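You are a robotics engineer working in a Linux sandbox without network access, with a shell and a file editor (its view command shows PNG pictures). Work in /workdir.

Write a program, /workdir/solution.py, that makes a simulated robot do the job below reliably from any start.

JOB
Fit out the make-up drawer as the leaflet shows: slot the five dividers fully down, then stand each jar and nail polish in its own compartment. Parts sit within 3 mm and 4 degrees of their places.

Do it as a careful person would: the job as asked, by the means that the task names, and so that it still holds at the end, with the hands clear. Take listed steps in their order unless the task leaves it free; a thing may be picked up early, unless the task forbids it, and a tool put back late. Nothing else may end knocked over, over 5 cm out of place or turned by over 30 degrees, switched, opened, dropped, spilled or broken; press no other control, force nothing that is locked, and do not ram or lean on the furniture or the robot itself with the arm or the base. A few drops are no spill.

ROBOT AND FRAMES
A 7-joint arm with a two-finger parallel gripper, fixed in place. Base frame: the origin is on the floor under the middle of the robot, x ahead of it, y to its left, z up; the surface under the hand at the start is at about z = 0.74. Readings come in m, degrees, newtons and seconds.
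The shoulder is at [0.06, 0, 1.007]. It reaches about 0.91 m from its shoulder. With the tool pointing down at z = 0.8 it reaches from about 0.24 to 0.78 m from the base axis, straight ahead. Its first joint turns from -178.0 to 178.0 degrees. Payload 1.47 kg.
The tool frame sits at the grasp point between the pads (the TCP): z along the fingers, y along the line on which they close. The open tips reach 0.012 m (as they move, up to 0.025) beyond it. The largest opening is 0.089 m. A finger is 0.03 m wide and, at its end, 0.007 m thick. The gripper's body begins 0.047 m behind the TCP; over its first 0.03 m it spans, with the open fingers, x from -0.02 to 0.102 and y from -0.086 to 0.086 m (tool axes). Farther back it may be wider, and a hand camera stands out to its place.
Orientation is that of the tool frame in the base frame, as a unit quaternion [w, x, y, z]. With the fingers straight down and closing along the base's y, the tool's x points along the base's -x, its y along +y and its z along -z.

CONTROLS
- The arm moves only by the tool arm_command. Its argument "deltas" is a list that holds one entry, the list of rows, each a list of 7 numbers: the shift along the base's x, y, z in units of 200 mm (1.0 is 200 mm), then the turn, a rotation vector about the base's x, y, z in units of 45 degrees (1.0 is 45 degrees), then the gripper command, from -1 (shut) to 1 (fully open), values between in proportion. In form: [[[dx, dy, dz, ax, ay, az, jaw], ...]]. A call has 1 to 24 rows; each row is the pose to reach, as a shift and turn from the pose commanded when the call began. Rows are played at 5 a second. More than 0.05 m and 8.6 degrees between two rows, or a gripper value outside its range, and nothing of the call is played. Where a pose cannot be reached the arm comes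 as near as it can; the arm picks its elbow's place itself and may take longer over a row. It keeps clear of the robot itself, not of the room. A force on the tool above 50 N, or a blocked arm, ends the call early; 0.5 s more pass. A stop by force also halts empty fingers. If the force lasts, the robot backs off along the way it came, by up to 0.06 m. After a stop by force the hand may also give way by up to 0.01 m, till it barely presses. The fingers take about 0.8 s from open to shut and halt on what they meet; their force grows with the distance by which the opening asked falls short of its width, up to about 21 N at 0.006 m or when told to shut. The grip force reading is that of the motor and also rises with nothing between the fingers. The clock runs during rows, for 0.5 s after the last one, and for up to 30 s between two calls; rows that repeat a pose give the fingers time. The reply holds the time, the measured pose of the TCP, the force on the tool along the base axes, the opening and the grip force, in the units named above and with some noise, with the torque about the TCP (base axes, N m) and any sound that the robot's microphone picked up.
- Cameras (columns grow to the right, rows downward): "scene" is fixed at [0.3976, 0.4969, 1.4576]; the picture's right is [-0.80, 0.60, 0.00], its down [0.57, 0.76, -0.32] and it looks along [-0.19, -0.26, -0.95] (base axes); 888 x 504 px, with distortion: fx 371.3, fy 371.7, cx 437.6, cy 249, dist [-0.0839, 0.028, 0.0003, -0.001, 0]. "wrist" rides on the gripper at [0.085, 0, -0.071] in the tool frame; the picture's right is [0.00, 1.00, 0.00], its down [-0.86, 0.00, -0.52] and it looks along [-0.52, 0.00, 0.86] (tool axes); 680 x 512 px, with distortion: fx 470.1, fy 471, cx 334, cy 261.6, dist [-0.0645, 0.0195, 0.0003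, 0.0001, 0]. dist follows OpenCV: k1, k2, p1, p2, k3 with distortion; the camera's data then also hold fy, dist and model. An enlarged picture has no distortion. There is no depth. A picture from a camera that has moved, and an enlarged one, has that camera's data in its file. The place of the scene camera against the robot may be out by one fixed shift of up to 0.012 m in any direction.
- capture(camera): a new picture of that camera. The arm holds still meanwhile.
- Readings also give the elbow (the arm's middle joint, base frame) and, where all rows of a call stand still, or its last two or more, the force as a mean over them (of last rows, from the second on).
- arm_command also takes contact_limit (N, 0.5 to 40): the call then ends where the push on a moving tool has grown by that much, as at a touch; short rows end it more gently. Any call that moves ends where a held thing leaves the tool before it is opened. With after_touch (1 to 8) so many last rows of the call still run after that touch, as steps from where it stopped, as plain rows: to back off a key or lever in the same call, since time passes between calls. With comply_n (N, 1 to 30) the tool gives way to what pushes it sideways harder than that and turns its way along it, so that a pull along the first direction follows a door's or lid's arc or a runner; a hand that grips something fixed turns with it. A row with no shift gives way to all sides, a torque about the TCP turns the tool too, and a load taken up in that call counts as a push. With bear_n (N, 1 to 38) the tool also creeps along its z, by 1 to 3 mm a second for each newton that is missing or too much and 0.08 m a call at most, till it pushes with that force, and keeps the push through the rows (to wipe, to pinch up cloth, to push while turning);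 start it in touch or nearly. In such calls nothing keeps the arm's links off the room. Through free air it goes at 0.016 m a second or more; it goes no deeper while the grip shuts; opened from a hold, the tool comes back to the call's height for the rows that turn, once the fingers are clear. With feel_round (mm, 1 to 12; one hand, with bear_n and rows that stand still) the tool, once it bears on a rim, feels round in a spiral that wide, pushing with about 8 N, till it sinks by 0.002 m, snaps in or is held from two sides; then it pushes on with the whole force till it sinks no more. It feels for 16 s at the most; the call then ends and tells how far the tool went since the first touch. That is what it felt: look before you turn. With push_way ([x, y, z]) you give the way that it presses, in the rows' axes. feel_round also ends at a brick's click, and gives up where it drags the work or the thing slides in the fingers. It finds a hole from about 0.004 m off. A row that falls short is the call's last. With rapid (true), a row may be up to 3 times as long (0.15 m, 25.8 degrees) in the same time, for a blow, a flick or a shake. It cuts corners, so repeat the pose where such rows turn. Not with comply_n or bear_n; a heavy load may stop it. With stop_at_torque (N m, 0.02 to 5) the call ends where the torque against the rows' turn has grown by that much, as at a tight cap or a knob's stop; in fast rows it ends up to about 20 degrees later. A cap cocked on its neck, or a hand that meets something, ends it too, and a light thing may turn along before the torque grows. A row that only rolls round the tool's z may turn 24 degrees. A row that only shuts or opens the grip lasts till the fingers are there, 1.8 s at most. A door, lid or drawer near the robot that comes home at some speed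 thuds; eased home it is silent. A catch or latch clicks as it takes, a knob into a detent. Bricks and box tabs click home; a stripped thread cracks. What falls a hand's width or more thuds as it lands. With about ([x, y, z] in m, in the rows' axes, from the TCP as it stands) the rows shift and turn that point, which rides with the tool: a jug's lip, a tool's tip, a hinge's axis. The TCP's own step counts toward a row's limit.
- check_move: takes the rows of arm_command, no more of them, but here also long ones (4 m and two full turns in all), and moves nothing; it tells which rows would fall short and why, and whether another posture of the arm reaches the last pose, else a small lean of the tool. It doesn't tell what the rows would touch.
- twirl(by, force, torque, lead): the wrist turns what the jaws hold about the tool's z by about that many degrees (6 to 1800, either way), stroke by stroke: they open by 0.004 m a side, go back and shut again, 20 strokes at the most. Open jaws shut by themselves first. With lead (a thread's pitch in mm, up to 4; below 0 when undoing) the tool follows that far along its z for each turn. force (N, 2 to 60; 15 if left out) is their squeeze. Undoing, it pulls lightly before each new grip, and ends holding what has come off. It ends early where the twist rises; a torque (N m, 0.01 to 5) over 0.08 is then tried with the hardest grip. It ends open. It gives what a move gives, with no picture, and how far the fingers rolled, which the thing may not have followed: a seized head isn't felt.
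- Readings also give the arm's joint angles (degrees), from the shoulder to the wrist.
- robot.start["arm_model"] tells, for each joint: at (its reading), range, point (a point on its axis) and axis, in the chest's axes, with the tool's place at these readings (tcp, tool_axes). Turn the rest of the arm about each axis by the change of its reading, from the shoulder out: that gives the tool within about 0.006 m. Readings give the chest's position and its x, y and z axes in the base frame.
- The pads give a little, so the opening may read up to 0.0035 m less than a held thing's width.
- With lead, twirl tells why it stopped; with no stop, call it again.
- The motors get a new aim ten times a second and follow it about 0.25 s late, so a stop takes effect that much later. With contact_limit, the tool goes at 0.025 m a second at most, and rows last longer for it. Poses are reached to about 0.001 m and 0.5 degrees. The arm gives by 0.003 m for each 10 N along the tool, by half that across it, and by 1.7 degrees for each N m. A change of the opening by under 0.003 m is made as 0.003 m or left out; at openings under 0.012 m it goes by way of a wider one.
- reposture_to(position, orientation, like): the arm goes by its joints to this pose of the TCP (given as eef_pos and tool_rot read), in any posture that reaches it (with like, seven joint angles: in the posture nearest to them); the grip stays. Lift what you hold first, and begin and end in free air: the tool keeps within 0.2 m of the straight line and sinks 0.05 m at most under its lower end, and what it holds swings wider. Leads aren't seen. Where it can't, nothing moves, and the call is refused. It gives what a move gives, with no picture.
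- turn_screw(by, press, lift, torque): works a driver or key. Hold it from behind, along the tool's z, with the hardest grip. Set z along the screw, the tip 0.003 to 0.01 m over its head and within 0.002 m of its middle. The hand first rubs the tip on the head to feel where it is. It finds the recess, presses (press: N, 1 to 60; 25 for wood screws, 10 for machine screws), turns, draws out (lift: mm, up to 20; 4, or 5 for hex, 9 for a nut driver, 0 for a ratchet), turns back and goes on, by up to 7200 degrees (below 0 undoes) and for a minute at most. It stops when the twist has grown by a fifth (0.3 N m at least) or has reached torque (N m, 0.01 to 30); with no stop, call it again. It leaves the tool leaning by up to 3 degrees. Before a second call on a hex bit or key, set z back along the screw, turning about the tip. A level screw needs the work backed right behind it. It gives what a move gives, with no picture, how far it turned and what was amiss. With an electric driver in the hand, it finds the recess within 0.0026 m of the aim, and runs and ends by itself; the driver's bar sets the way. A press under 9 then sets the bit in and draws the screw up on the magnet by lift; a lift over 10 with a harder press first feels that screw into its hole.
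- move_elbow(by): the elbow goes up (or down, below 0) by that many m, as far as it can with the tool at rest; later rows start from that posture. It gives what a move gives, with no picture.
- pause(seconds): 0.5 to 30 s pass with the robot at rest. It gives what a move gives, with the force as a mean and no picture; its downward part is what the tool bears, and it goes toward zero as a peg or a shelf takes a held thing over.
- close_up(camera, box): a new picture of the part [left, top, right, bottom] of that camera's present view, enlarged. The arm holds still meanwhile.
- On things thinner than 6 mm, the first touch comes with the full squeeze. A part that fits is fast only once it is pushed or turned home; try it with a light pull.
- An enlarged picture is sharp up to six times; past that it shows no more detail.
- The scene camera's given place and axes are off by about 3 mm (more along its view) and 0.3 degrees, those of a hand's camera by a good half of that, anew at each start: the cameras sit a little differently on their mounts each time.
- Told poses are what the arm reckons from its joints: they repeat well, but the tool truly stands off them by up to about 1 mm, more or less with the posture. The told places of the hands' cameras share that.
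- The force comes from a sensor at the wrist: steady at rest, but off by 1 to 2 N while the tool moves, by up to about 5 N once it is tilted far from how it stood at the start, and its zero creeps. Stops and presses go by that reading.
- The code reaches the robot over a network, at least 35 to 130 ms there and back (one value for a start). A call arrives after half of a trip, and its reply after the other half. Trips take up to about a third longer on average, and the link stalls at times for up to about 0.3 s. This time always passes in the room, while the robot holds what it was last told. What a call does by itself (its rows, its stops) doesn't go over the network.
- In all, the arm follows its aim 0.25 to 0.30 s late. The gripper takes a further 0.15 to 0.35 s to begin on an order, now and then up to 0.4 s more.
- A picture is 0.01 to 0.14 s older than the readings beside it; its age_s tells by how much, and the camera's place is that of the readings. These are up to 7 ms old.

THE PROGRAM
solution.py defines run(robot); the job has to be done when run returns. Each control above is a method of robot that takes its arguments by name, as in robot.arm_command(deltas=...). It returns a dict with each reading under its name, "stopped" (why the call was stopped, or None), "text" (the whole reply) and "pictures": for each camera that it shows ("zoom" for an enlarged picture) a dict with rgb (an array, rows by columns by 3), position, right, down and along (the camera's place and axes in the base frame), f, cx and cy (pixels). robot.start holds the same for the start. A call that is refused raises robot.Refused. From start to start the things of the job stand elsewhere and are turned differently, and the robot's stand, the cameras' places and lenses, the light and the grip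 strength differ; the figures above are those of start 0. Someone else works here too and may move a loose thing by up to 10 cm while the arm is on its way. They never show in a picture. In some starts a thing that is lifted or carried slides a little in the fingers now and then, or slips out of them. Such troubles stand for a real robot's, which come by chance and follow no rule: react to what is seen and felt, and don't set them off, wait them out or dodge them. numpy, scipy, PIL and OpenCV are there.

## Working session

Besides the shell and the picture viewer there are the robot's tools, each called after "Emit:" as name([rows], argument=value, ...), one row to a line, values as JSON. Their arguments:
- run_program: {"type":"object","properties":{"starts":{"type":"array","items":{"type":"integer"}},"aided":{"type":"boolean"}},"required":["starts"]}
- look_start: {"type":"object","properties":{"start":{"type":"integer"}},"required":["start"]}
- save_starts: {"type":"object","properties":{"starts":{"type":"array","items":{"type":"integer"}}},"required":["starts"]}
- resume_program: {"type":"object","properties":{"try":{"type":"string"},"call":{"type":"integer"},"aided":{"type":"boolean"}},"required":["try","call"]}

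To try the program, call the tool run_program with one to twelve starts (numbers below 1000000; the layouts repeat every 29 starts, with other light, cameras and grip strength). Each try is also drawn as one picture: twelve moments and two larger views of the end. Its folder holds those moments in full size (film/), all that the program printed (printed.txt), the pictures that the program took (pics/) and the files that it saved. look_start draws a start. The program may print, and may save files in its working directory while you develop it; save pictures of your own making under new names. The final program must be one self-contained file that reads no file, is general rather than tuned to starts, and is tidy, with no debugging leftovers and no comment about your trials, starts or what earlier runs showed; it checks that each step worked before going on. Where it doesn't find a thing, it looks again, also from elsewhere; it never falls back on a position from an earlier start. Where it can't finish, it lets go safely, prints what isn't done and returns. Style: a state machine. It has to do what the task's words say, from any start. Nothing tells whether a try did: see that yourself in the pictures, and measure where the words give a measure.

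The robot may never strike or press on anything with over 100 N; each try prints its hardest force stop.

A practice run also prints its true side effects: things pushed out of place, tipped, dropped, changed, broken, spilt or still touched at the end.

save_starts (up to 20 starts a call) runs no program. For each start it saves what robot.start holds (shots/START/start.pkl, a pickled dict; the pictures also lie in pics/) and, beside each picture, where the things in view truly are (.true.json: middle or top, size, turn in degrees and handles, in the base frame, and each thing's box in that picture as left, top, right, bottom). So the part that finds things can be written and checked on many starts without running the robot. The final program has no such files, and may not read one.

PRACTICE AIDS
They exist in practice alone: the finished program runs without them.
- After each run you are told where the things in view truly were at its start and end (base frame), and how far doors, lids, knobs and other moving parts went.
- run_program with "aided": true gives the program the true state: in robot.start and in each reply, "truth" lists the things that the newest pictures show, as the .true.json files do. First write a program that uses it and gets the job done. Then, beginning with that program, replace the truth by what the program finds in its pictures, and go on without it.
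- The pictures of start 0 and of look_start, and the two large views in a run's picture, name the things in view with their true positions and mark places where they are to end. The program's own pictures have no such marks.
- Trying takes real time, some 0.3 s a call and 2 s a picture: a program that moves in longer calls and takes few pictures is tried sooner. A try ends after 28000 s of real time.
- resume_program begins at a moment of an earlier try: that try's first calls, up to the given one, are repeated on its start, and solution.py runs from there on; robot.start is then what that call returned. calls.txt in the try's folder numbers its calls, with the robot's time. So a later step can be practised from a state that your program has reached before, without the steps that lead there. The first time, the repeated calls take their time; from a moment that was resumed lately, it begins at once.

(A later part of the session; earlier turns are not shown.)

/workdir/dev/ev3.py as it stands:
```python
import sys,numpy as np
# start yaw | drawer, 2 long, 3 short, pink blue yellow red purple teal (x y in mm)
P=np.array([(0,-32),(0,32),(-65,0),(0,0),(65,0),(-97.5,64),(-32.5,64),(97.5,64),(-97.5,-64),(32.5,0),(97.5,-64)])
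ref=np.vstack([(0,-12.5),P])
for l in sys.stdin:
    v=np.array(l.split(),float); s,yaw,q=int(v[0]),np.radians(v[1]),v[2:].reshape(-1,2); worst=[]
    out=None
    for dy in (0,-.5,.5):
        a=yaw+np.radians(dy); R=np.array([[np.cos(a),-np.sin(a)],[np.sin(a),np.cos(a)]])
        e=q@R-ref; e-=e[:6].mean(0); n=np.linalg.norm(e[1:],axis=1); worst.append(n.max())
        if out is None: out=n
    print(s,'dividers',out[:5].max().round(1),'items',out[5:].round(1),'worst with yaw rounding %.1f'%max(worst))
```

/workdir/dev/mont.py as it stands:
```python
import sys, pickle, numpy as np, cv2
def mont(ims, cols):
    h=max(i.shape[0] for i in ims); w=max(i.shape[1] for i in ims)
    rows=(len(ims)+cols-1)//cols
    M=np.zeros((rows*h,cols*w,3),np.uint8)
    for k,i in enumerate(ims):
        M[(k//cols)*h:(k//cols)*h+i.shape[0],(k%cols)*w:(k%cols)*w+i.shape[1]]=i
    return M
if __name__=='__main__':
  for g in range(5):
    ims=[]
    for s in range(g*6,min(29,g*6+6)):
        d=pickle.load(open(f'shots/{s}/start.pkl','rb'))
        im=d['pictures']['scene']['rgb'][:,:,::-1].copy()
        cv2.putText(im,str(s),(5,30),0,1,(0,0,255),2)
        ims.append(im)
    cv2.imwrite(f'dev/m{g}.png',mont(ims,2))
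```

Emit:
run_program(starts=[436,437,438,439,440,441,442,443,444,445,446,447], aided=false)

```text
start 436: the program ran to its end; ended at 833 s after 551 calls; force stops 0; side effects: none; picture: runs/044_start436/film.png
truly, at the start (base frame, m): make-up drawer middle [0.286, 0.518, 0.788], turned -46.0 degrees; long divider middle [0.053, 0.744, 0.769], turned 44.0 degrees; long divider middle [0.077, 0.72, 0.769], turned 44.0 degrees; short divider middle [0.1, 0.696, 0.769], turned 44.0 degrees; short divider middle [0.124, 0.671, 0.769], turned 44.0 degrees; short divider middle [0.148, 0.647, 0.769], turned 44.0 degrees; pink jar middle [0.602, 0.424, 0.777], turned 3.0 degrees; blue jar middle [0.395, 0.139, 0.777], turned -164.0 degrees; yellow jar middle [0.277, 0.279, 0.777], turned -171.0 degrees; red nail polish middle [0.546, 0.473, 0.779], turned 121.0 degrees; purple nail polish middle [0.448, 0.379, 0.779], turned 117.0 degrees; teal nail polish middle [0.368, 0.248, 0.779], turned -113.0 degrees; folded teal t-shirt middle [0.666, 0.125, 0.771], turned -44.0 degrees; folded teal t-shirt middle [0.669, 0.134, 0.75], turned -46.0 degrees; green work board middle [0.279, 0.511, 0.751], turned -46.0 degrees
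truly, at the end (base frame, m): make-up drawer middle [0.286, 0.518, 0.788], turned -46.0 degrees; long divider middle [0.272, 0.505, 0.775], turned 134.0 degrees; long divider middle [0.318, 0.549, 0.775], turned 134.0 degrees; short divider middle [0.25, 0.573, 0.775], turned 44.0 degrees; short divider middle [0.295, 0.527, 0.775], turned 44.0 degrees; short divider middle [0.341, 0.48, 0.775], turned 44.0 degrees; pink jar middle [0.274, 0.641, 0.783], turned 47.0 degrees; blue jar middle [0.319, 0.594, 0.783], turned -120.0 degrees; yellow jar middle [0.408, 0.501, 0.783], turned 144.0 degrees; red nail polish middle [0.181, 0.553, 0.785], turned 120.0 degrees; purple nail polish middle [0.318, 0.503, 0.785], turned 116.0 degrees; teal nail polish middle [0.317, 0.412, 0.785], turned -114.0 degrees; green work board middle [0.279, 0.511, 0.751], turned -46.0 degrees
The drawer is fitted out.

start 437: the program ran to its end; ended at 932 s after 641 calls; force stops 0; side effects: none; picture: runs/044_start437/film.png
truly, at the start (base frame, m): make-up drawer middle [0.292, 0.442, 0.788], turned -45.0 degrees; long divider middle [0.056, 0.665, 0.769], turned 45.0 degrees; long divider middle [0.08, 0.641, 0.769], turned 45.0 degrees; short divider middle [0.104, 0.617, 0.769], turned 45.0 degrees; short divider middle [0.128, 0.593, 0.769], turned 45.0 degrees; short divider middle [0.151, 0.569, 0.769], turned 45.0 degrees; pink jar middle [0.604, 0.308, 0.777], turned 31.0 degrees; blue jar middle [0.381, 0.091, 0.777], turned -50.0 degrees; yellow jar middle [0.481, 0.252, 0.777], turned -135.0 degrees; red nail polish middle [0.472, 0.355, 0.779], turned 62.0 degrees; purple nail polish middle [0.521, 0.441, 0.779], turned -144.0 degrees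; teal nail polish middle [0.364, 0.178, 0.779], turned -140.0 degrees; green work board middle [0.285, 0.435, 0.751], turned -45.0 degrees
truly, at the end (base frame, m): make-up drawer middle [0.292, 0.442, 0.788], turned -45.0 degrees; long divider middle [0.278, 0.428, 0.775], turned 135.0 degrees; long divider middle [0.323, 0.473, 0.775], turned 135.0 degrees; short divider middle [0.255, 0.496, 0.775], turned 45.0 degrees; short divider middle [0.301, 0.45, 0.775], turned 45.0 degrees; short divider middle [0.346, 0.404, 0.775], turned 45.0 degrees; pink jar middle [0.278, 0.565, 0.783], turned 99.0 degrees; blue jar middle [0.324, 0.519, 0.783], turned 18.0 degrees; yellow jar middle [0.415, 0.427, 0.783], turned -165.0 degrees; red nail polish middle [0.187, 0.474, 0.785], turned 122.0 degrees; purple nail polish middle [0.324, 0.427, 0.785], turned -144.0 degrees; teal nail polish middle [0.323, 0.336, 0.785], turned -126.0 degrees; green work board middle [0.285, 0.435, 0.751], turned -45.0 degrees; drawer leaflet middle [0.515, 0.671, 0.873], turned -40.0 degrees
Trouble in carry_item (pink jar): stopped in row 7: the held thing left the tool; the commanded pose is now the measured one
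The drawer is fitted out.

start 438: the program ran to its end; ended at 999 s after 643 calls; force stops 0; side effects: none; picture: runs/044_start438/film.png
truly, at the start (base frame, m): make-up drawer middle [0.29, 0.431, 0.788], turned -45.0 degrees; long divider middle [0.053, 0.654, 0.769], turned 45.0 degrees; long divider middle [0.077, 0.63, 0.769], turned 45.0 degrees; short divider middle [0.101, 0.606, 0.769], turned 45.0 degrees; short divider middle [0.125, 0.582, 0.769], turned 45.0 degrees; short divider middle [0.149, 0.558, 0.769], turned 45.0 degrees; pink jar middle [0.512, 0.173, 0.777], turned -64.0 degrees; blue jar middle [0.421, 0.09, 0.777], turned 103.0 degrees; yellow jar middle [0.653, 0.281, 0.774], turned 113.0 degrees; red nail polish middle [0.467, 0.279, 0.779], turned 9.0 degrees; purple nail polish middle [0.548, 0.479, 0.757], turned -47.0 degrees; teal nail polish middle [0.339, 0.199, 0.779], turned -118.0 degrees; green work board middle [0.283, 0.424, 0.751], turned -45.0 degrees
truly, at the end (base frame, m): make-up drawer middle [0.29, 0.431, 0.788], turned -45.0 degrees; long divider middle [0.276, 0.417, 0.775], turned 135.0 degrees; long divider middle [0.322, 0.463, 0.775], turned 135.0 degrees; short divider middle [0.253, 0.486, 0.775], turned 45.0 degrees; short divider middle [0.299, 0.44, 0.775], turned 45.0 degrees; short divider middle [0.345, 0.394, 0.775], turned 45.0 degrees; pink jar middle [0.276, 0.555, 0.783], turned 11.0 degrees; blue jar middle [0.321, 0.507, 0.783], turned 164.0 degrees; yellow jar middle [0.414, 0.416, 0.783], turned 148.0 degrees; red nail polish middle [0.185, 0.464, 0.785], turned 24.0 degrees; purple nail polish middle [0.322, 0.416, 0.785], turned -150.0 degrees;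 teal nail polish middle [0.322, 0.325, 0.785], turned -102.0 degrees; green work board middle [0.283, 0.424, 0.751], turned -45.0 degrees
The drawer is fitted out.

start 439: the program ran to its end; ended at 871 s after 567 calls; force stops 0; side effects: none; picture: runs/044_start439/film.png
truly, at the start (base frame, m): make-up drawer middle [0.344, 0.436, 0.788], turned -43.0 degrees; long divider middle [0.101, 0.652, 0.769], turned 47.0 degrees; long divider middle [0.125, 0.629, 0.769], turned 47.0 degrees; short divider middle [0.15, 0.606, 0.769], turned 47.0 degrees; short divider middle [0.175, 0.582, 0.769], turned 47.0 degrees; short divider middle [0.199, 0.559, 0.769], turned 47.0 degrees; pink jar middle [0.67, 0.28, 0.777], turned -130.0 degrees; blue jar middle [0.448, 0.097, 0.777], turned 127.0 degrees; yellow jar middle [0.531, 0.204, 0.777], turned 62.0 degrees; red nail polish middle [0.482, 0.258, 0.779], turned 75.0 degrees; purple nail polish middle [0.534, 0.478, 0.779], turned 131.0 degrees; teal nail polish middle [0.565, 0.351, 0.779], turned -11.0 degrees; green work board middle [0.337, 0.429, 0.751], turned -43.0 degrees
truly, at the end (base frame, m): make-up drawer middle [0.344, 0.436, 0.788], turned -43.0 degrees; long divider middle [0.33, 0.422, 0.775], turned 137.0 degrees; long divider middle [0.374, 0.469, 0.775], turned 137.0 degrees; short divider middle [0.305, 0.49, 0.775], turned 47.0 degrees; short divider middle [0.353, 0.445, 0.775], turned 47.0 degrees; short divider middle [0.399, 0.4, 0.775], turned 47.0 degrees; pink jar middle [0.326, 0.559, 0.783], turned -74.0 degrees; blue jar middle [0.373, 0.514, 0.783], turned -171.0 degrees; yellow jar middle [0.468, 0.425, 0.783], turned 35.0 degrees; red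 nail polish middle [0.238, 0.466, 0.785], turned 92.0 degrees; purple nail polish middle [0.377, 0.423, 0.785], turned 133.0 degrees; teal nail polish middle [0.379, 0.332, 0.785], turned 6.0 degrees; green work board middle [0.337, 0.429, 0.751], turned -43.0 degrees; drawer leaflet middle [0.538, 0.699, 0.873], turned -48.0 degrees
Trouble in pick_divider (long divider): stopped in row 4: the held thing left the tool; the commanded pose is now the measured one
Trouble in carry_divider (short divider): stopped in row 4: the held thing left the tool; the commanded pose is now the measured one
The drawer is fitted out.

start 440: the program ran to its end; ended at 1013 s after 660 calls; force stops 0; side effects: none; picture: runs/044_start440/film.png
truly, at the start (base frame, m): make-up drawer middle [0.305, 0.439, 0.788], turned -44.0 degrees; long divider middle [0.064, 0.657, 0.769], turned 46.0 degrees; long divider middle [0.088, 0.634, 0.769], turned 46.0 degrees; short divider middle [0.113, 0.61, 0.769], turned 46.0 degrees; short divider middle [0.137, 0.587, 0.769], turned 46.0 degrees; short divider middle [0.162, 0.563, 0.769], turned 46.0 degrees; pink jar middle [0.628, 0.275, 0.777], turned -155.0 degrees; blue jar middle [0.397, 0.063, 0.773], turned 38.0 degrees; yellow jar middle [0.474, 0.21, 0.777], turned 135.0 degrees; red nail polish middle [0.45, 0.51, 0.779], turned -45.0 degrees; purple nail polish middle [0.49, 0.286, 0.779], turned 134.0 degrees; teal nail polish middle [0.444, 0.315, 0.779], turned 58.0 degrees; green work board middle [0.298, 0.432, 0.751], turned -44.0 degrees
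truly, at the end (base frame, m): make-up drawer middle [0.305, 0.439, 0.788], turned -44.0 degrees; long divider middle [0.291, 0.425, 0.775], turned 136.0 degrees; long divider middle [0.336, 0.471, 0.775], turned 136.0 degrees; short divider middle [0.266, 0.493, 0.775], turned 46.0 degrees; short divider middle [0.313, 0.448, 0.775], turned 46.0 degrees; short divider middle [0.36, 0.403, 0.775], turned 46.0 degrees; pink jar middle [0.288, 0.561, 0.783], turned -94.0 degrees; blue jar middle [0.334, 0.517, 0.783], turned 63.0 degrees; yellow jar middle [0.428, 0.428, 0.783], turned 107.0 degrees; red nail polish middle [0.199, 0.47, 0.785], turned -39.0 degrees; purple nail polish middle [0.336, 0.426, 0.785], turned 150.0 degrees; teal nail polish middle [0.34, 0.334, 0.785], turned 119.0 degrees; green work board middle [0.298, 0.432, 0.751], turned -44.0 degrees
Trouble in pick_divider (long divider): stopped in row 4: the held thing left the tool; the commanded pose is now the measured one
Trouble in pick_divider (short divider): stopped in row 4: the held thing left the tool; the commanded pose is now the measured one
The drawer is fitted out.

start 441: the program ran to its end; ended at 886 s after 596 calls; force stops 0; side effects: none; picture: runs/044_start441/film.png
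truly, at the start (base frame, m): make-up drawer middle [0.346, 0.443, 0.788], turned -45.0 degrees; long divider middle [0.108, 0.664, 0.769], turned 45.0 degrees; long divider middle [0.132, 0.64, 0.769], turned 45.0 degrees; short divider middle [0.156, 0.616, 0.769], turned 45.0 degrees; short divider middle [0.181, 0.592, 0.769], turned 45.0 degrees; short divider middle [0.205, 0.568, 0.769], turned 45.0 degrees; pink jar middle [0.655, 0.284, 0.777], turned -140.0 degrees; blue jar middle [0.453, 0.136, 0.777], turned 55.0 degrees; yellow jar middle [0.226, 0.319, 0.777], turned -111.0 degrees; red nail polish middle [0.449, 0.262, 0.779], turned 10.0 degrees; purple nail polish middle [0.623, 0.374, 0.779], turned -153.0 degrees; teal nail polish middle [0.555, 0.359, 0.779], turned 42.0 degrees; green work board middle [0.339, 0.436, 0.751], turned -45.0 degrees; drawer leaflet middle [0.552, 0.655, 0.873], turned -48.0 degrees
truly, at the end (base frame, m): make-up drawer middle [0.347, 0.443, 0.788], turned -45.0 degrees; long divider middle [0.333, 0.429, 0.775], turned 136.0 degrees; long divider middle [0.378, 0.474, 0.775], turned 136.0 degrees; short divider middle [0.309, 0.497, 0.775], turned 45.0 degrees; short divider middle [0.355, 0.451, 0.775], turned 46.0 degrees; short divider middle [0.402, 0.406, 0.775], turned 45.0 degrees; pink jar middle [0.332, 0.566, 0.783], turned -79.0 degrees; blue jar middle [0.378, 0.52, 0.783], turned 115.0 degrees; yellow jar middle [0.47, 0.429, 0.783], turned -170.0 degrees; red nail polish middle [0.241, 0.474, 0.785], turned -5.0 degrees; purple nail polish middle [0.378, 0.428, 0.785], turned -138.0 degrees; teal nail polish middle [0.38, 0.339, 0.785], turned 57.0 degrees; green work board middle [0.339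, 0.436, 0.751], turned -45.0 degrees; drawer leaflet middle [0.552, 0.655, 0.873], turned -48.0 degrees
Trouble in carry_item (red nail polish): stopped in row 7: the held thing left the tool; the commanded pose is now the measured one
The drawer is fitted out.

start 442: the program ran to its end; ended at 907 s after 611 calls; force stops 0; side effects: none; picture: runs/044_start442/film.png
truly, at the start (base frame, m): make-up drawer middle [0.498, 0.262, 0.788], turned -89.0 degrees; long divider middle [0.485, 0.587, 0.769], turned 1.0 degrees; long divider middle [0.486, 0.553, 0.769], turned 1.0 degrees; short divider middle [0.486, 0.519, 0.769], turned 1.0 degrees; short divider middle [0.486, 0.485, 0.769], turned 1.0 degrees; short divider middle [0.487, 0.451, 0.769], turned 1.0 degrees; pink jar middle [0.622, -0.03, 0.777], turned 158.0 degrees; blue jar middle [0.55, -0.036, 0.777], turned 84.0 degrees; yellow jar middle [0.397, -0.033, 0.777], turned 165.0 degrees; red nail polish middle [0.512, 0.03, 0.779], turned 125.0 degrees; purple nail polish middle [0.603, 0.065, 0.779], turned 136.0 degrees; teal nail polish middle [0.442, 0.068, 0.779], turned -8.0 degrees; green work board middle [0.488, 0.262, 0.751], turned -89.0 degrees
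truly, at the end (base frame, m): make-up drawer middle [0.498, 0.262, 0.788], turned -89.0 degrees; long divider middle [0.479, 0.262, 0.775], turned 91.0 degrees; long divider middle [0.543, 0.262, 0.775], turned 91.0 degrees; short divider middle [0.51, 0.327, 0.775], turned 1.0 degrees; short divider middle [0.511, 0.262, 0.775], turned 1.0 degrees; short divider middle [0.511, 0.197, 0.775], turned 1.0 degrees; pink jar middle [0.575, 0.361, 0.783], turned -156.0 degrees; blue jar middle [0.575, 0.294, 0.783], turned 109.0 degrees; yellow jar middle [0.575, 0.164, 0.783], turned 122.0 degrees; red nail polish middle [0.446, 0.359, 0.785], turned 125.0 degrees; purple nail polish middle [0.511, 0.23, 0.785], turned 137.0 degrees; teal nail polish middle [0.448, 0.164, 0.785], turned -8.0 degrees; green work board middle [0.488, 0.262, 0.751], turned -89.0 degrees; drawer leaflet middle [0.819, 0.313, 0.873], turned -92.0 degrees
Trouble in carry_divider (long divider): stopped in row 4: the held thing left the tool; the commanded pose is now the measured one
The drawer is fitted out.

start 443: the program ran to its end; ended at 907 s after 608 calls; force stops 0; side effects: none; picture: runs/044_start443/film.png
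truly, at the start (base frame, m): make-up drawer middle [0.51, 0.3, 0.788], turned -90.0 degrees; long divider middle [0.5, 0.625, 0.769], turned 0.0 degrees; long divider middle [0.5, 0.591, 0.769], turned 0.0 degrees; short divider middle [0.5, 0.557, 0.769], turned 0.0 degrees; short divider middle [0.5, 0.523, 0.769], turned 0.0 degrees; short divider middle [0.5, 0.489, 0.769], turned 0.0 degrees; pink jar middle [0.675, -0.004, 0.777], turned 124.0 degrees; blue jar middle [0.346, 0.285, 0.777], turned -177.0 degrees; yellow jar middle [0.575, -0.065, 0.773], turned -16.0 degrees; red nail polish middle [0.568, 0.05, 0.779], turned -14.0 degrees; purple nail polish middle [0.67, 0.148, 0.779], turned -98.0 degrees; teal nail polish middle [0.483, 0.108, 0.779], turned -37.0 degrees; folded teal t-shirt middle [0.51, -0.233, 0.771], turned -89.0 degrees; folded teal t-shirt middle [0.518, -0.228, 0.75], turned -91.0 degrees; chest leaflet middle [0.879, -0.16, 0.873], turned -90.0 degrees
truly, at the end (base frame, m): make-up drawer middle [0.51, 0.3, 0.788], turned -90.0 degrees; long divider middle [0.49, 0.3, 0.775], turned 90.0 degrees; long divider middle [0.554, 0.3, 0.775], turned 90.0 degrees; short divider middle [0.523, 0.365, 0.775], turned 0.0 degrees; short divider middle [0.522, 0.3, 0.775], turned 0.0 degrees; short divider middle [0.522, 0.235, 0.775], turned 0.0 degrees; pink jar middle [0.586, 0.397, 0.783], turned 169.0 degrees; blue jar middle [0.587, 0.332, 0.783], turned -170.0 degrees; yellow jar middle [0.586, 0.202, 0.783], turned 30.0 degrees; red nail polish middle [0.458, 0.399, 0.785], turned -14.0 degrees; purple nail polish middle [0.523, 0.268, 0.785], turned -113.0 degrees; teal nail polish middle [0.459, 0.202, 0.785], turned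 -53.0 degrees; green work board middle [0.5, 0.3, 0.751], turned -90.0 degrees; drawer leaflet middle [0.828, 0.357, 0.873], turned -90.0 degrees
Trouble in pick_item (blue jar): the blue jar has moved
Trouble in find_item (blue jar): the blue jar has moved
The drawer is fitted out.

start 444: the program ran to its end; ended at 1039 s after 641 calls; force stops 0; side effects: none; picture: runs/044_start444/film.png
truly, at the start (base frame, m): make-up drawer middle [0.29, 0.502, 0.788], turned -45.0 degrees; long divider middle [0.053, 0.725, 0.769], turned 45.0 degrees; long divider middle [0.077, 0.701, 0.769], turned 45.0 degrees; short divider middle [0.101, 0.677, 0.769], turned 45.0 degrees; short divider middle [0.125, 0.653, 0.769], turned 45.0 degrees; short divider middle [0.149, 0.629, 0.769], turned 45.0 degrees; pink jar middle [0.675, 0.318, 0.764], turned -130.0 degrees; blue jar middle [0.376, 0.126, 0.774], turned 141.0 degrees; yellow jar middle [0.474, 0.199, 0.777], turned -37.0 degrees; red nail polish middle [0.421, 0.317, 0.779], turned 73.0 degrees; purple nail polish middle [0.561, 0.41, 0.779], turned 130.0 degrees; teal nail polish middle [0.461, 0.362, 0.779], turned 29.0 degrees
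truly, at the end (base frame, m): make-up drawer middle [0.29, 0.502, 0.788], turned -45.0 degrees; long divider middle [0.276, 0.488, 0.775], turned 135.0 degrees; long divider middle [0.322, 0.534, 0.775], turned 135.0 degrees; short divider middle [0.253, 0.557, 0.775], turned 45.0 degrees; short divider middle [0.299, 0.511, 0.775], turned 45.0 degrees; short divider middle [0.345, 0.465, 0.775], turned 45.0 degrees; pink jar middle [0.275, 0.625, 0.783], turned -79.0 degrees; blue jar middle [0.322, 0.579, 0.783], turned -8.0 degrees; yellow jar middle [0.413, 0.488, 0.783], turned -67.0 degrees; red nail polish middle [0.185, 0.535, 0.785], turned 73.0 degrees; purple nail polish middle [0.321, 0.488, 0.785], turned 130.0 degrees; teal nail polish middle [0.323, 0.397, 0.785], turned 30.0 degrees; green work board middle [0.283, 0.495, 0.751], turned -45.0 degrees; drawer leaflet middle [0.49, 0.737, 0.873], turned -39.0 degrees
Trouble in pick_item (pink jar): stopped in row 4: the force on the tool changed by as much as was asked; the commanded pose now lies on the row's line, as far along as the tool got
The drawer is fitted out.

start 445: the program ran to its end; ended at 906 s after 611 calls; force stops 0; side effects: none; picture: runs/044_start445/film.png
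truly, at the start (base frame, m): make-up drawer middle [0.234, 0.488, 0.788], turned -42.0 degrees; long divider middle [-0.014, 0.697, 0.769], turned 48.0 degrees; long divider middle [0.011, 0.675, 0.769], turned 48.0 degrees; short divider middle [0.036, 0.652, 0.769], turned 48.0 degrees; short divider middle [0.062, 0.629, 0.769], turned 48.0 degrees; short divider middle [0.087, 0.606, 0.769], turned 48.0 degrees; pink jar middle [0.481, 0.351, 0.777], turned -6.0 degrees; blue jar middle [0.361, 0.192, 0.777], turned 163.0 degrees; yellow jar middle [0.421, 0.241, 0.777], turned -21.0 degrees; red nail polish middle [0.419, 0.405, 0.779], turned 155.0 degrees; purple nail polish middle [0.403, 0.547, 0.779], turned 157.0 degrees; teal nail polish middle [0.365, 0.307, 0.779], turned -103.0 degrees; folded teal t-shirt middle [0.596, 0.125, 0.771], turned -44.0 degrees; folded teal t-shirt middle [0.599, 0.134, 0.75], turned -46.0 degrees
truly, at the end (base frame, m): make-up drawer middle [0.234, 0.488, 0.788], turned -42.0 degrees; long divider middle [0.221, 0.473, 0.775], turned 138.0 degrees; long divider middle [0.264, 0.521, 0.775], turned 138.0 degrees; short divider middle [0.194, 0.541, 0.775], turned 48.0 degrees; short divider middle [0.242, 0.497, 0.775], turned 48.0 degrees; short divider middle [0.291, 0.453, 0.775], turned 48.0 degrees; pink jar middle [0.213, 0.61, 0.783], turned 39.0 degrees; blue jar middle [0.261, 0.567, 0.783], turned -150.0 degrees; yellow jar middle [0.358, 0.48, 0.783], turned -52.0 degrees; red nail polish middle [0.128, 0.514, 0.785], turned 157.0 degrees; purple nail polish middle [0.266, 0.477, 0.785], turned 145.0 degrees; teal nail polish middle [0.272, 0.385, 0.785], turned -100.0 degrees; green work board middle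 [0.228, 0.48, 0.751], turned -42.0 degrees; drawer leaflet middle [0.383, 0.793, 0.873], turned -40.0 degrees
The drawer is fitted out.

start 446: the program ran to its end; ended at 794 s after 554 calls; force stops 0; side effects: none; picture: runs/044_start446/film.png
truly, at the start (base frame, m): make-up drawer middle [0.234, 0.551, 0.788], turned -44.0 degrees; long divider middle [-0.006, 0.771, 0.769], turned 46.0 degrees; long divider middle [0.019, 0.747, 0.769], turned 46.0 degrees; short divider middle [0.043, 0.723, 0.769], turned 46.0 degrees; short divider middle [0.067, 0.7, 0.769], turned 46.0 degrees; short divider middle [0.092, 0.676, 0.769], turned 46.0 degrees; pink jar middle [0.277, 0.299, 0.777], turned 133.0 degrees; blue jar middle [0.389, 0.217, 0.777], turned -130.0 degrees; yellow jar middle [0.156, 0.385, 0.777], turned 12.0 degrees; red nail polish middle [0.401, 0.363, 0.779], turned 134.0 degrees; purple nail polish middle [0.483, 0.495, 0.779], turned -79.0 degrees; teal nail polish middle [0.437, 0.443, 0.779], turned -51.0 degrees
truly, at the end (base frame, m): make-up drawer middle [0.234, 0.551, 0.788], turned -44.0 degrees; long divider middle [0.221, 0.537, 0.775], turned 136.0 degrees; long divider middle [0.265, 0.583, 0.775], turned 136.0 degrees; short divider middle [0.196, 0.605, 0.775], turned 46.0 degrees; short divider middle [0.243, 0.56, 0.775], turned 46.0 degrees; short divider middle [0.29, 0.514, 0.775], turned 46.0 degrees; pink jar middle [0.218, 0.674, 0.783], turned 164.0 degrees; blue jar middle [0.266, 0.628, 0.783], turned -84.0 degrees; yellow jar middle [0.358, 0.538, 0.783], turned -62.0 degrees; red nail polish middle [0.127, 0.583, 0.785], turned 134.0 degrees; purple nail polish middle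 [0.267, 0.537, 0.785], turned -79.0 degrees; teal nail polish middle [0.268, 0.446, 0.785], turned -51.0 degrees; green work board middle [0.227, 0.544, 0.751], turned -44.0 degrees
The drawer is fitted out.

start 447: the program ran to its end; ended at 1040 s after 652 calls; force stops 0; side effects: none; picture: runs/044_start447/film.png
truly, at the start (base frame, m): make-up drawer middle [0.354, 0.377, 0.788], turned -46.0 degrees; long divider middle [0.12, 0.603, 0.769], turned 44.0 degrees; long divider middle [0.144, 0.579, 0.769], turned 44.0 degrees; short divider middle [0.168, 0.554, 0.769], turned 44.0 degrees; short divider middle [0.191, 0.53, 0.769], turned 44.0 degrees; short divider middle [0.215, 0.506, 0.769], turned 44.0 degrees; pink jar middle [0.408, 0.026, 0.773], turned -152.0 degrees; blue jar middle [0.657, 0.112, 0.764], turned 40.0 degrees; yellow jar middle [0.722, 0.176, 0.764], turned 48.0 degrees; red nail polish middle [0.634, 0.317, 0.779], turned 4.0 degrees; purple nail polish middle [0.467, 0.173, 0.779], turned -162.0 degrees; teal nail polish middle [0.529, 0.211, 0.779], turned 54.0 degrees; green work board middle [0.347, 0.37, 0.751], turned -46.0 degrees
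truly, at the end (base frame, m): make-up drawer middle [0.354, 0.377, 0.788], turned -46.0 degrees; long divider middle [0.34, 0.364, 0.775], turned 134.0 degrees; long divider middle [0.386, 0.408, 0.775], turned 134.0 degrees; short divider middle [0.317, 0.432, 0.775], turned 44.0 degrees; short divider middle [0.363, 0.386, 0.775], turned 44.0 degrees; short divider middle [0.408, 0.34, 0.775], turned 44.0 degrees; pink jar middle [0.341, 0.502, 0.783], turned -105.0 degrees; blue jar middle [0.386, 0.454, 0.783], turned -140.0 degrees; yellow jar middle [0.476, 0.361, 0.783], turned 4.0 degrees; red nail polish middle [0.249, 0.411, 0.785], turned 17.0 degrees; purple nail polish middle [0.385, 0.363, 0.785], turned -147.0 degrees; teal nail polish middle [0.384, 0.271, 0.785], turned 69.0 degrees; green work board middle [0.347, 0.37, 0.751], turned -46.0 degrees; drawer leaflet middle [0.556, 0.635, 0.873], turned -38.0 degrees
The drawer is fitted out.
```

```bash
cd /workdir; python3 dev/ev3.py <<'E'
436 -46 286 518 272 505 318 549 250 573 295 527 341 480 274 641 319 594 408 501 181 553 318 503 317 412
437 -45 292 442 278 428 323 473 255 496 301 450 346 404 278 565 324 519 415 427 187 474 324 427 323 336
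438 -45 290 431 276 417 322 463 253 486 299 440 345 394 276 555 321 507 414 416 185 464 322 416 322 325
439 -43 344 436 330 422 374 469 305 490 353 445 399 400 326 559 373 514 468 425 238 466 377 423 379 332
440 -44 305 439 291 425 336 471 266 493 313 448 360 403 288 561 334 517 428 428 199 470 336 426 340 334
441 -44.6 347 443 333 429 378 474 309 497 355 451 402 406 332 566 378 520 470 429 241 474 378 428 380 339
442 -89 498 262 479 262 543 262 510 327 511 262 511 197 575 361 575 294 575 164 446 359 511 230 448 164
443 -90 510 300 490 300 554 300 523 365 522 300 522 235 586 397 587 332 586 202 458 399 523 268 459 202
444 -45 290 502 276 488 322 534 253 557 299 511 345 465 275 625 322 579 413 488 185 535 321 488 323 397
445 -42 234 488 221 473 264 521 194 541 242 497 291 453 213 610 261 567 358 480 128 514 266 477 272 385
446 -44 234 551 221 537 265 583 196 605 243 560 290 514 218 674 266 628 358 538 127 583 267 537 268 446
447 -46 354 377 340 364 386 408 317 432 363 386 408 340 341 502 386 454 476 361 249 411 385 363 384 271
E
python3 - <<'E'
import cv2,sys
sys.path.insert(0,'dev')
from mont import mont
ims=[]
for s in range(436,448):
    im=cv2.imread(f'runs/044_start{s}/film.png')[400:600,960:1280]
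    im=cv2.resize(im,None,fx=1.5,fy=1.5,interpolation=cv2.INTER_CUBIC)
    cv2.putText(im,str(s),(400,40),0,0.9,(0,0,255),2); ims.append(im)
cv2.imwrite('dev/m0.png',mont(ims,3))
E
cmp solution.py dev/final_043.py && cmp solution.py runs/044_start447/solution.py && echo same
```

```text
436 dividers 0.7 items [0.6 0.7 0.9 0.7 0.5 0.2] worst with yaw rounding 1.6
437 dividers 0.7 items [1.2 1.2 0.4 0.6 0.5 1.3] worst with yaw rounding 2.3
438 dividers 0.6 items [1.1 1.2 0.9 0.4 1.  1. ] worst with yaw rounding 2.0
439 dividers 1.2 items [1.5 0.9 0.9 1.3 1.  0.9] worst with yaw rounding 2.5
440 dividers 0.5 items [0.9 0.5 1.7 0.4 0.9 1.1] worst with yaw rounding 2.7
441 dividers 0.7 items [1.1 0.8 0.4 0.4 0.9 1.5] worst with yaw rounding 2.1
442 dividers 0.9 items [2.  1.8 2.2 1.1 0.6 0.7] worst with yaw rounding 3.2
443 dividers 0.8 items [0.6 0.9 0.6 1.5 0.9 0.9] worst with yaw rounding 2.1
444 dividers 0.6 items [0.3 0.8 0.7 0.4 1.  0.4] worst with yaw rounding 1.7
445 dividers 0.6 items [0.3 0.6 0.7 1.1 1.8 0.8] worst with yaw rounding 2.0
446 dividers 0.7 items [0.8 2.  0.5 2.  0.7 0.6] worst with yaw rounding 2.7
447 dividers 1.0 items [1.5 0.4 0.9 0.6 0.6 0.6] worst with yaw rounding 1.9
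same
```

View /workdir/dev/m0.png

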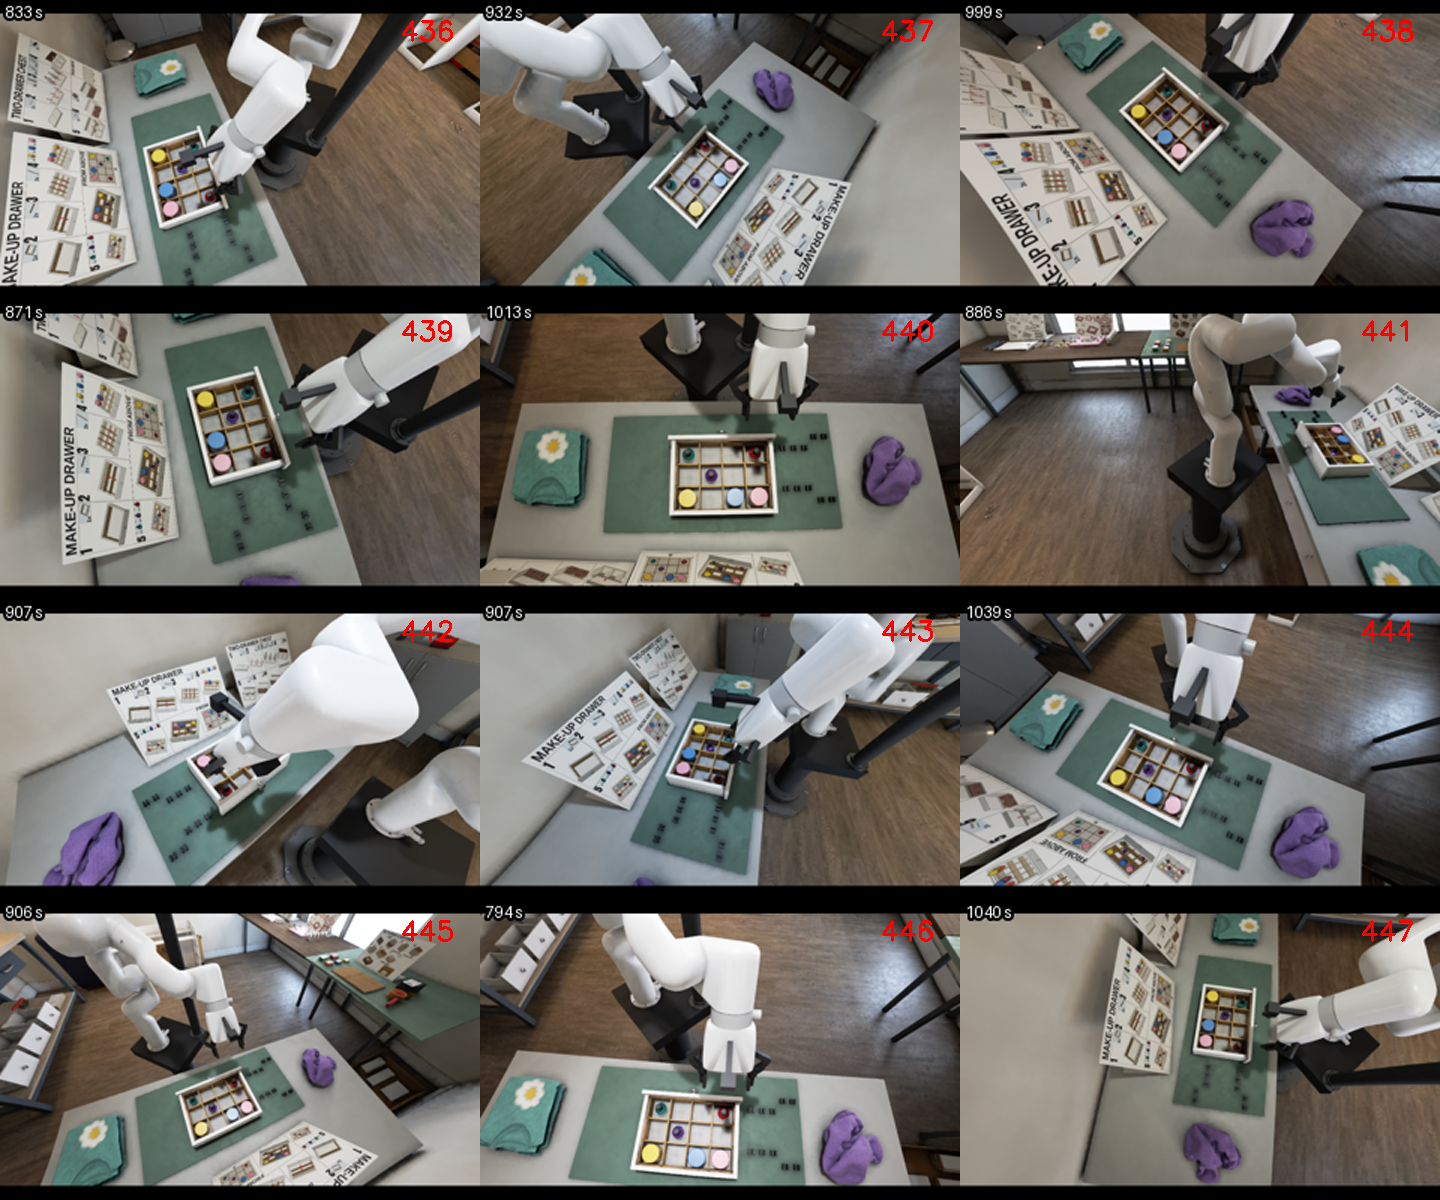

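```bash
cd /workdir; python3 - <<'E'
import numpy as np
# start 442: drawer angle from the rack's line through the board's middle, and from the seated dividers
rack=np.array([(485,587),(486,553),(486,519),(486,485),(487,451),(488,262)],float)
print('angle from the rack', -90-np.degrees(np.arctan(np.polyfit(rack[:,1],rack[:,0],1)[0])))
P=np.array([(0,-12.5),(0,-32),(0,32),(-65,0),(0,0),(65,0),(-97.5,64),(-32.5,64),(97.5,64),(-97.5,-64),(32.5,0),(97.5,-64)])
q=np.array("498 262 479 262 543 262 510 327 511 262 511 197 575 361 575 294 575 164 446 359 511 230 448 164".split(),float).reshape(-1,2)
for yaw in (-89.5,-89.4,-89.2,-89,-88.5):
    a=np.radians(yaw); e=q@np.array([[np.cos(a),-np.sin(a)],[np.sin(a),np.cos(a)]])-P; e-=e[:6].mean(0); n=np.linalg.norm(e,axis=1)
    print(yaw,'dividers',n[1:6].max().round(1),'items',n[6:].round(1))
E
cat runs/044_start4*/printed.txt | cut -c1-100 | grep Trouble; python3 -m py_compile solution.py && echo compiles
```

```text
angle from the rack -89.5145234253505
-89.5 dividers 0.4 items [1.4 1.2 1.2 0.1 0.5 0.4]
-89.4 dividers 0.4 items [1.5 1.3 1.4 0.3 0.5 0.3]
-89.2 dividers 0.7 items [1.7 1.6 1.8 0.7 0.5 0.4]
-89 dividers 0.9 items [2.  1.8 2.2 1.1 0.6 0.7]
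-88.5 dividers 1.5 items [2.8 2.5 3.2 2.1 0.7 1.7]
Trouble in carry_item (pink jar): stopped in row 7: the held thing left the tool; the commanded pose
Trouble in pick_divider (long divider): stopped in row 4: the held thing left the tool; the commande
Trouble in carry_divider (short divider): stopped in row 4: the held thing left the tool; the comman
Trouble in pick_divider (long divider): stopped in row 4: the held thing left the tool; the commande
Trouble in pick_divider (short divider): stopped in row 4: the held thing left the tool; the command
Trouble in carry_item (red nail polish): stopped in row 7: the held thing left the tool; the command
Trouble in carry_divider (long divider): stopped in row 4: the held thing left the tool; the command
Trouble in pick_item (blue jar): the blue jar has moved
Trouble in find_item (blue jar): the blue jar has moved
Trouble in pick_item (pink jar): stopped in row 4: the force on the tool changed by as much as was a
compiles
```

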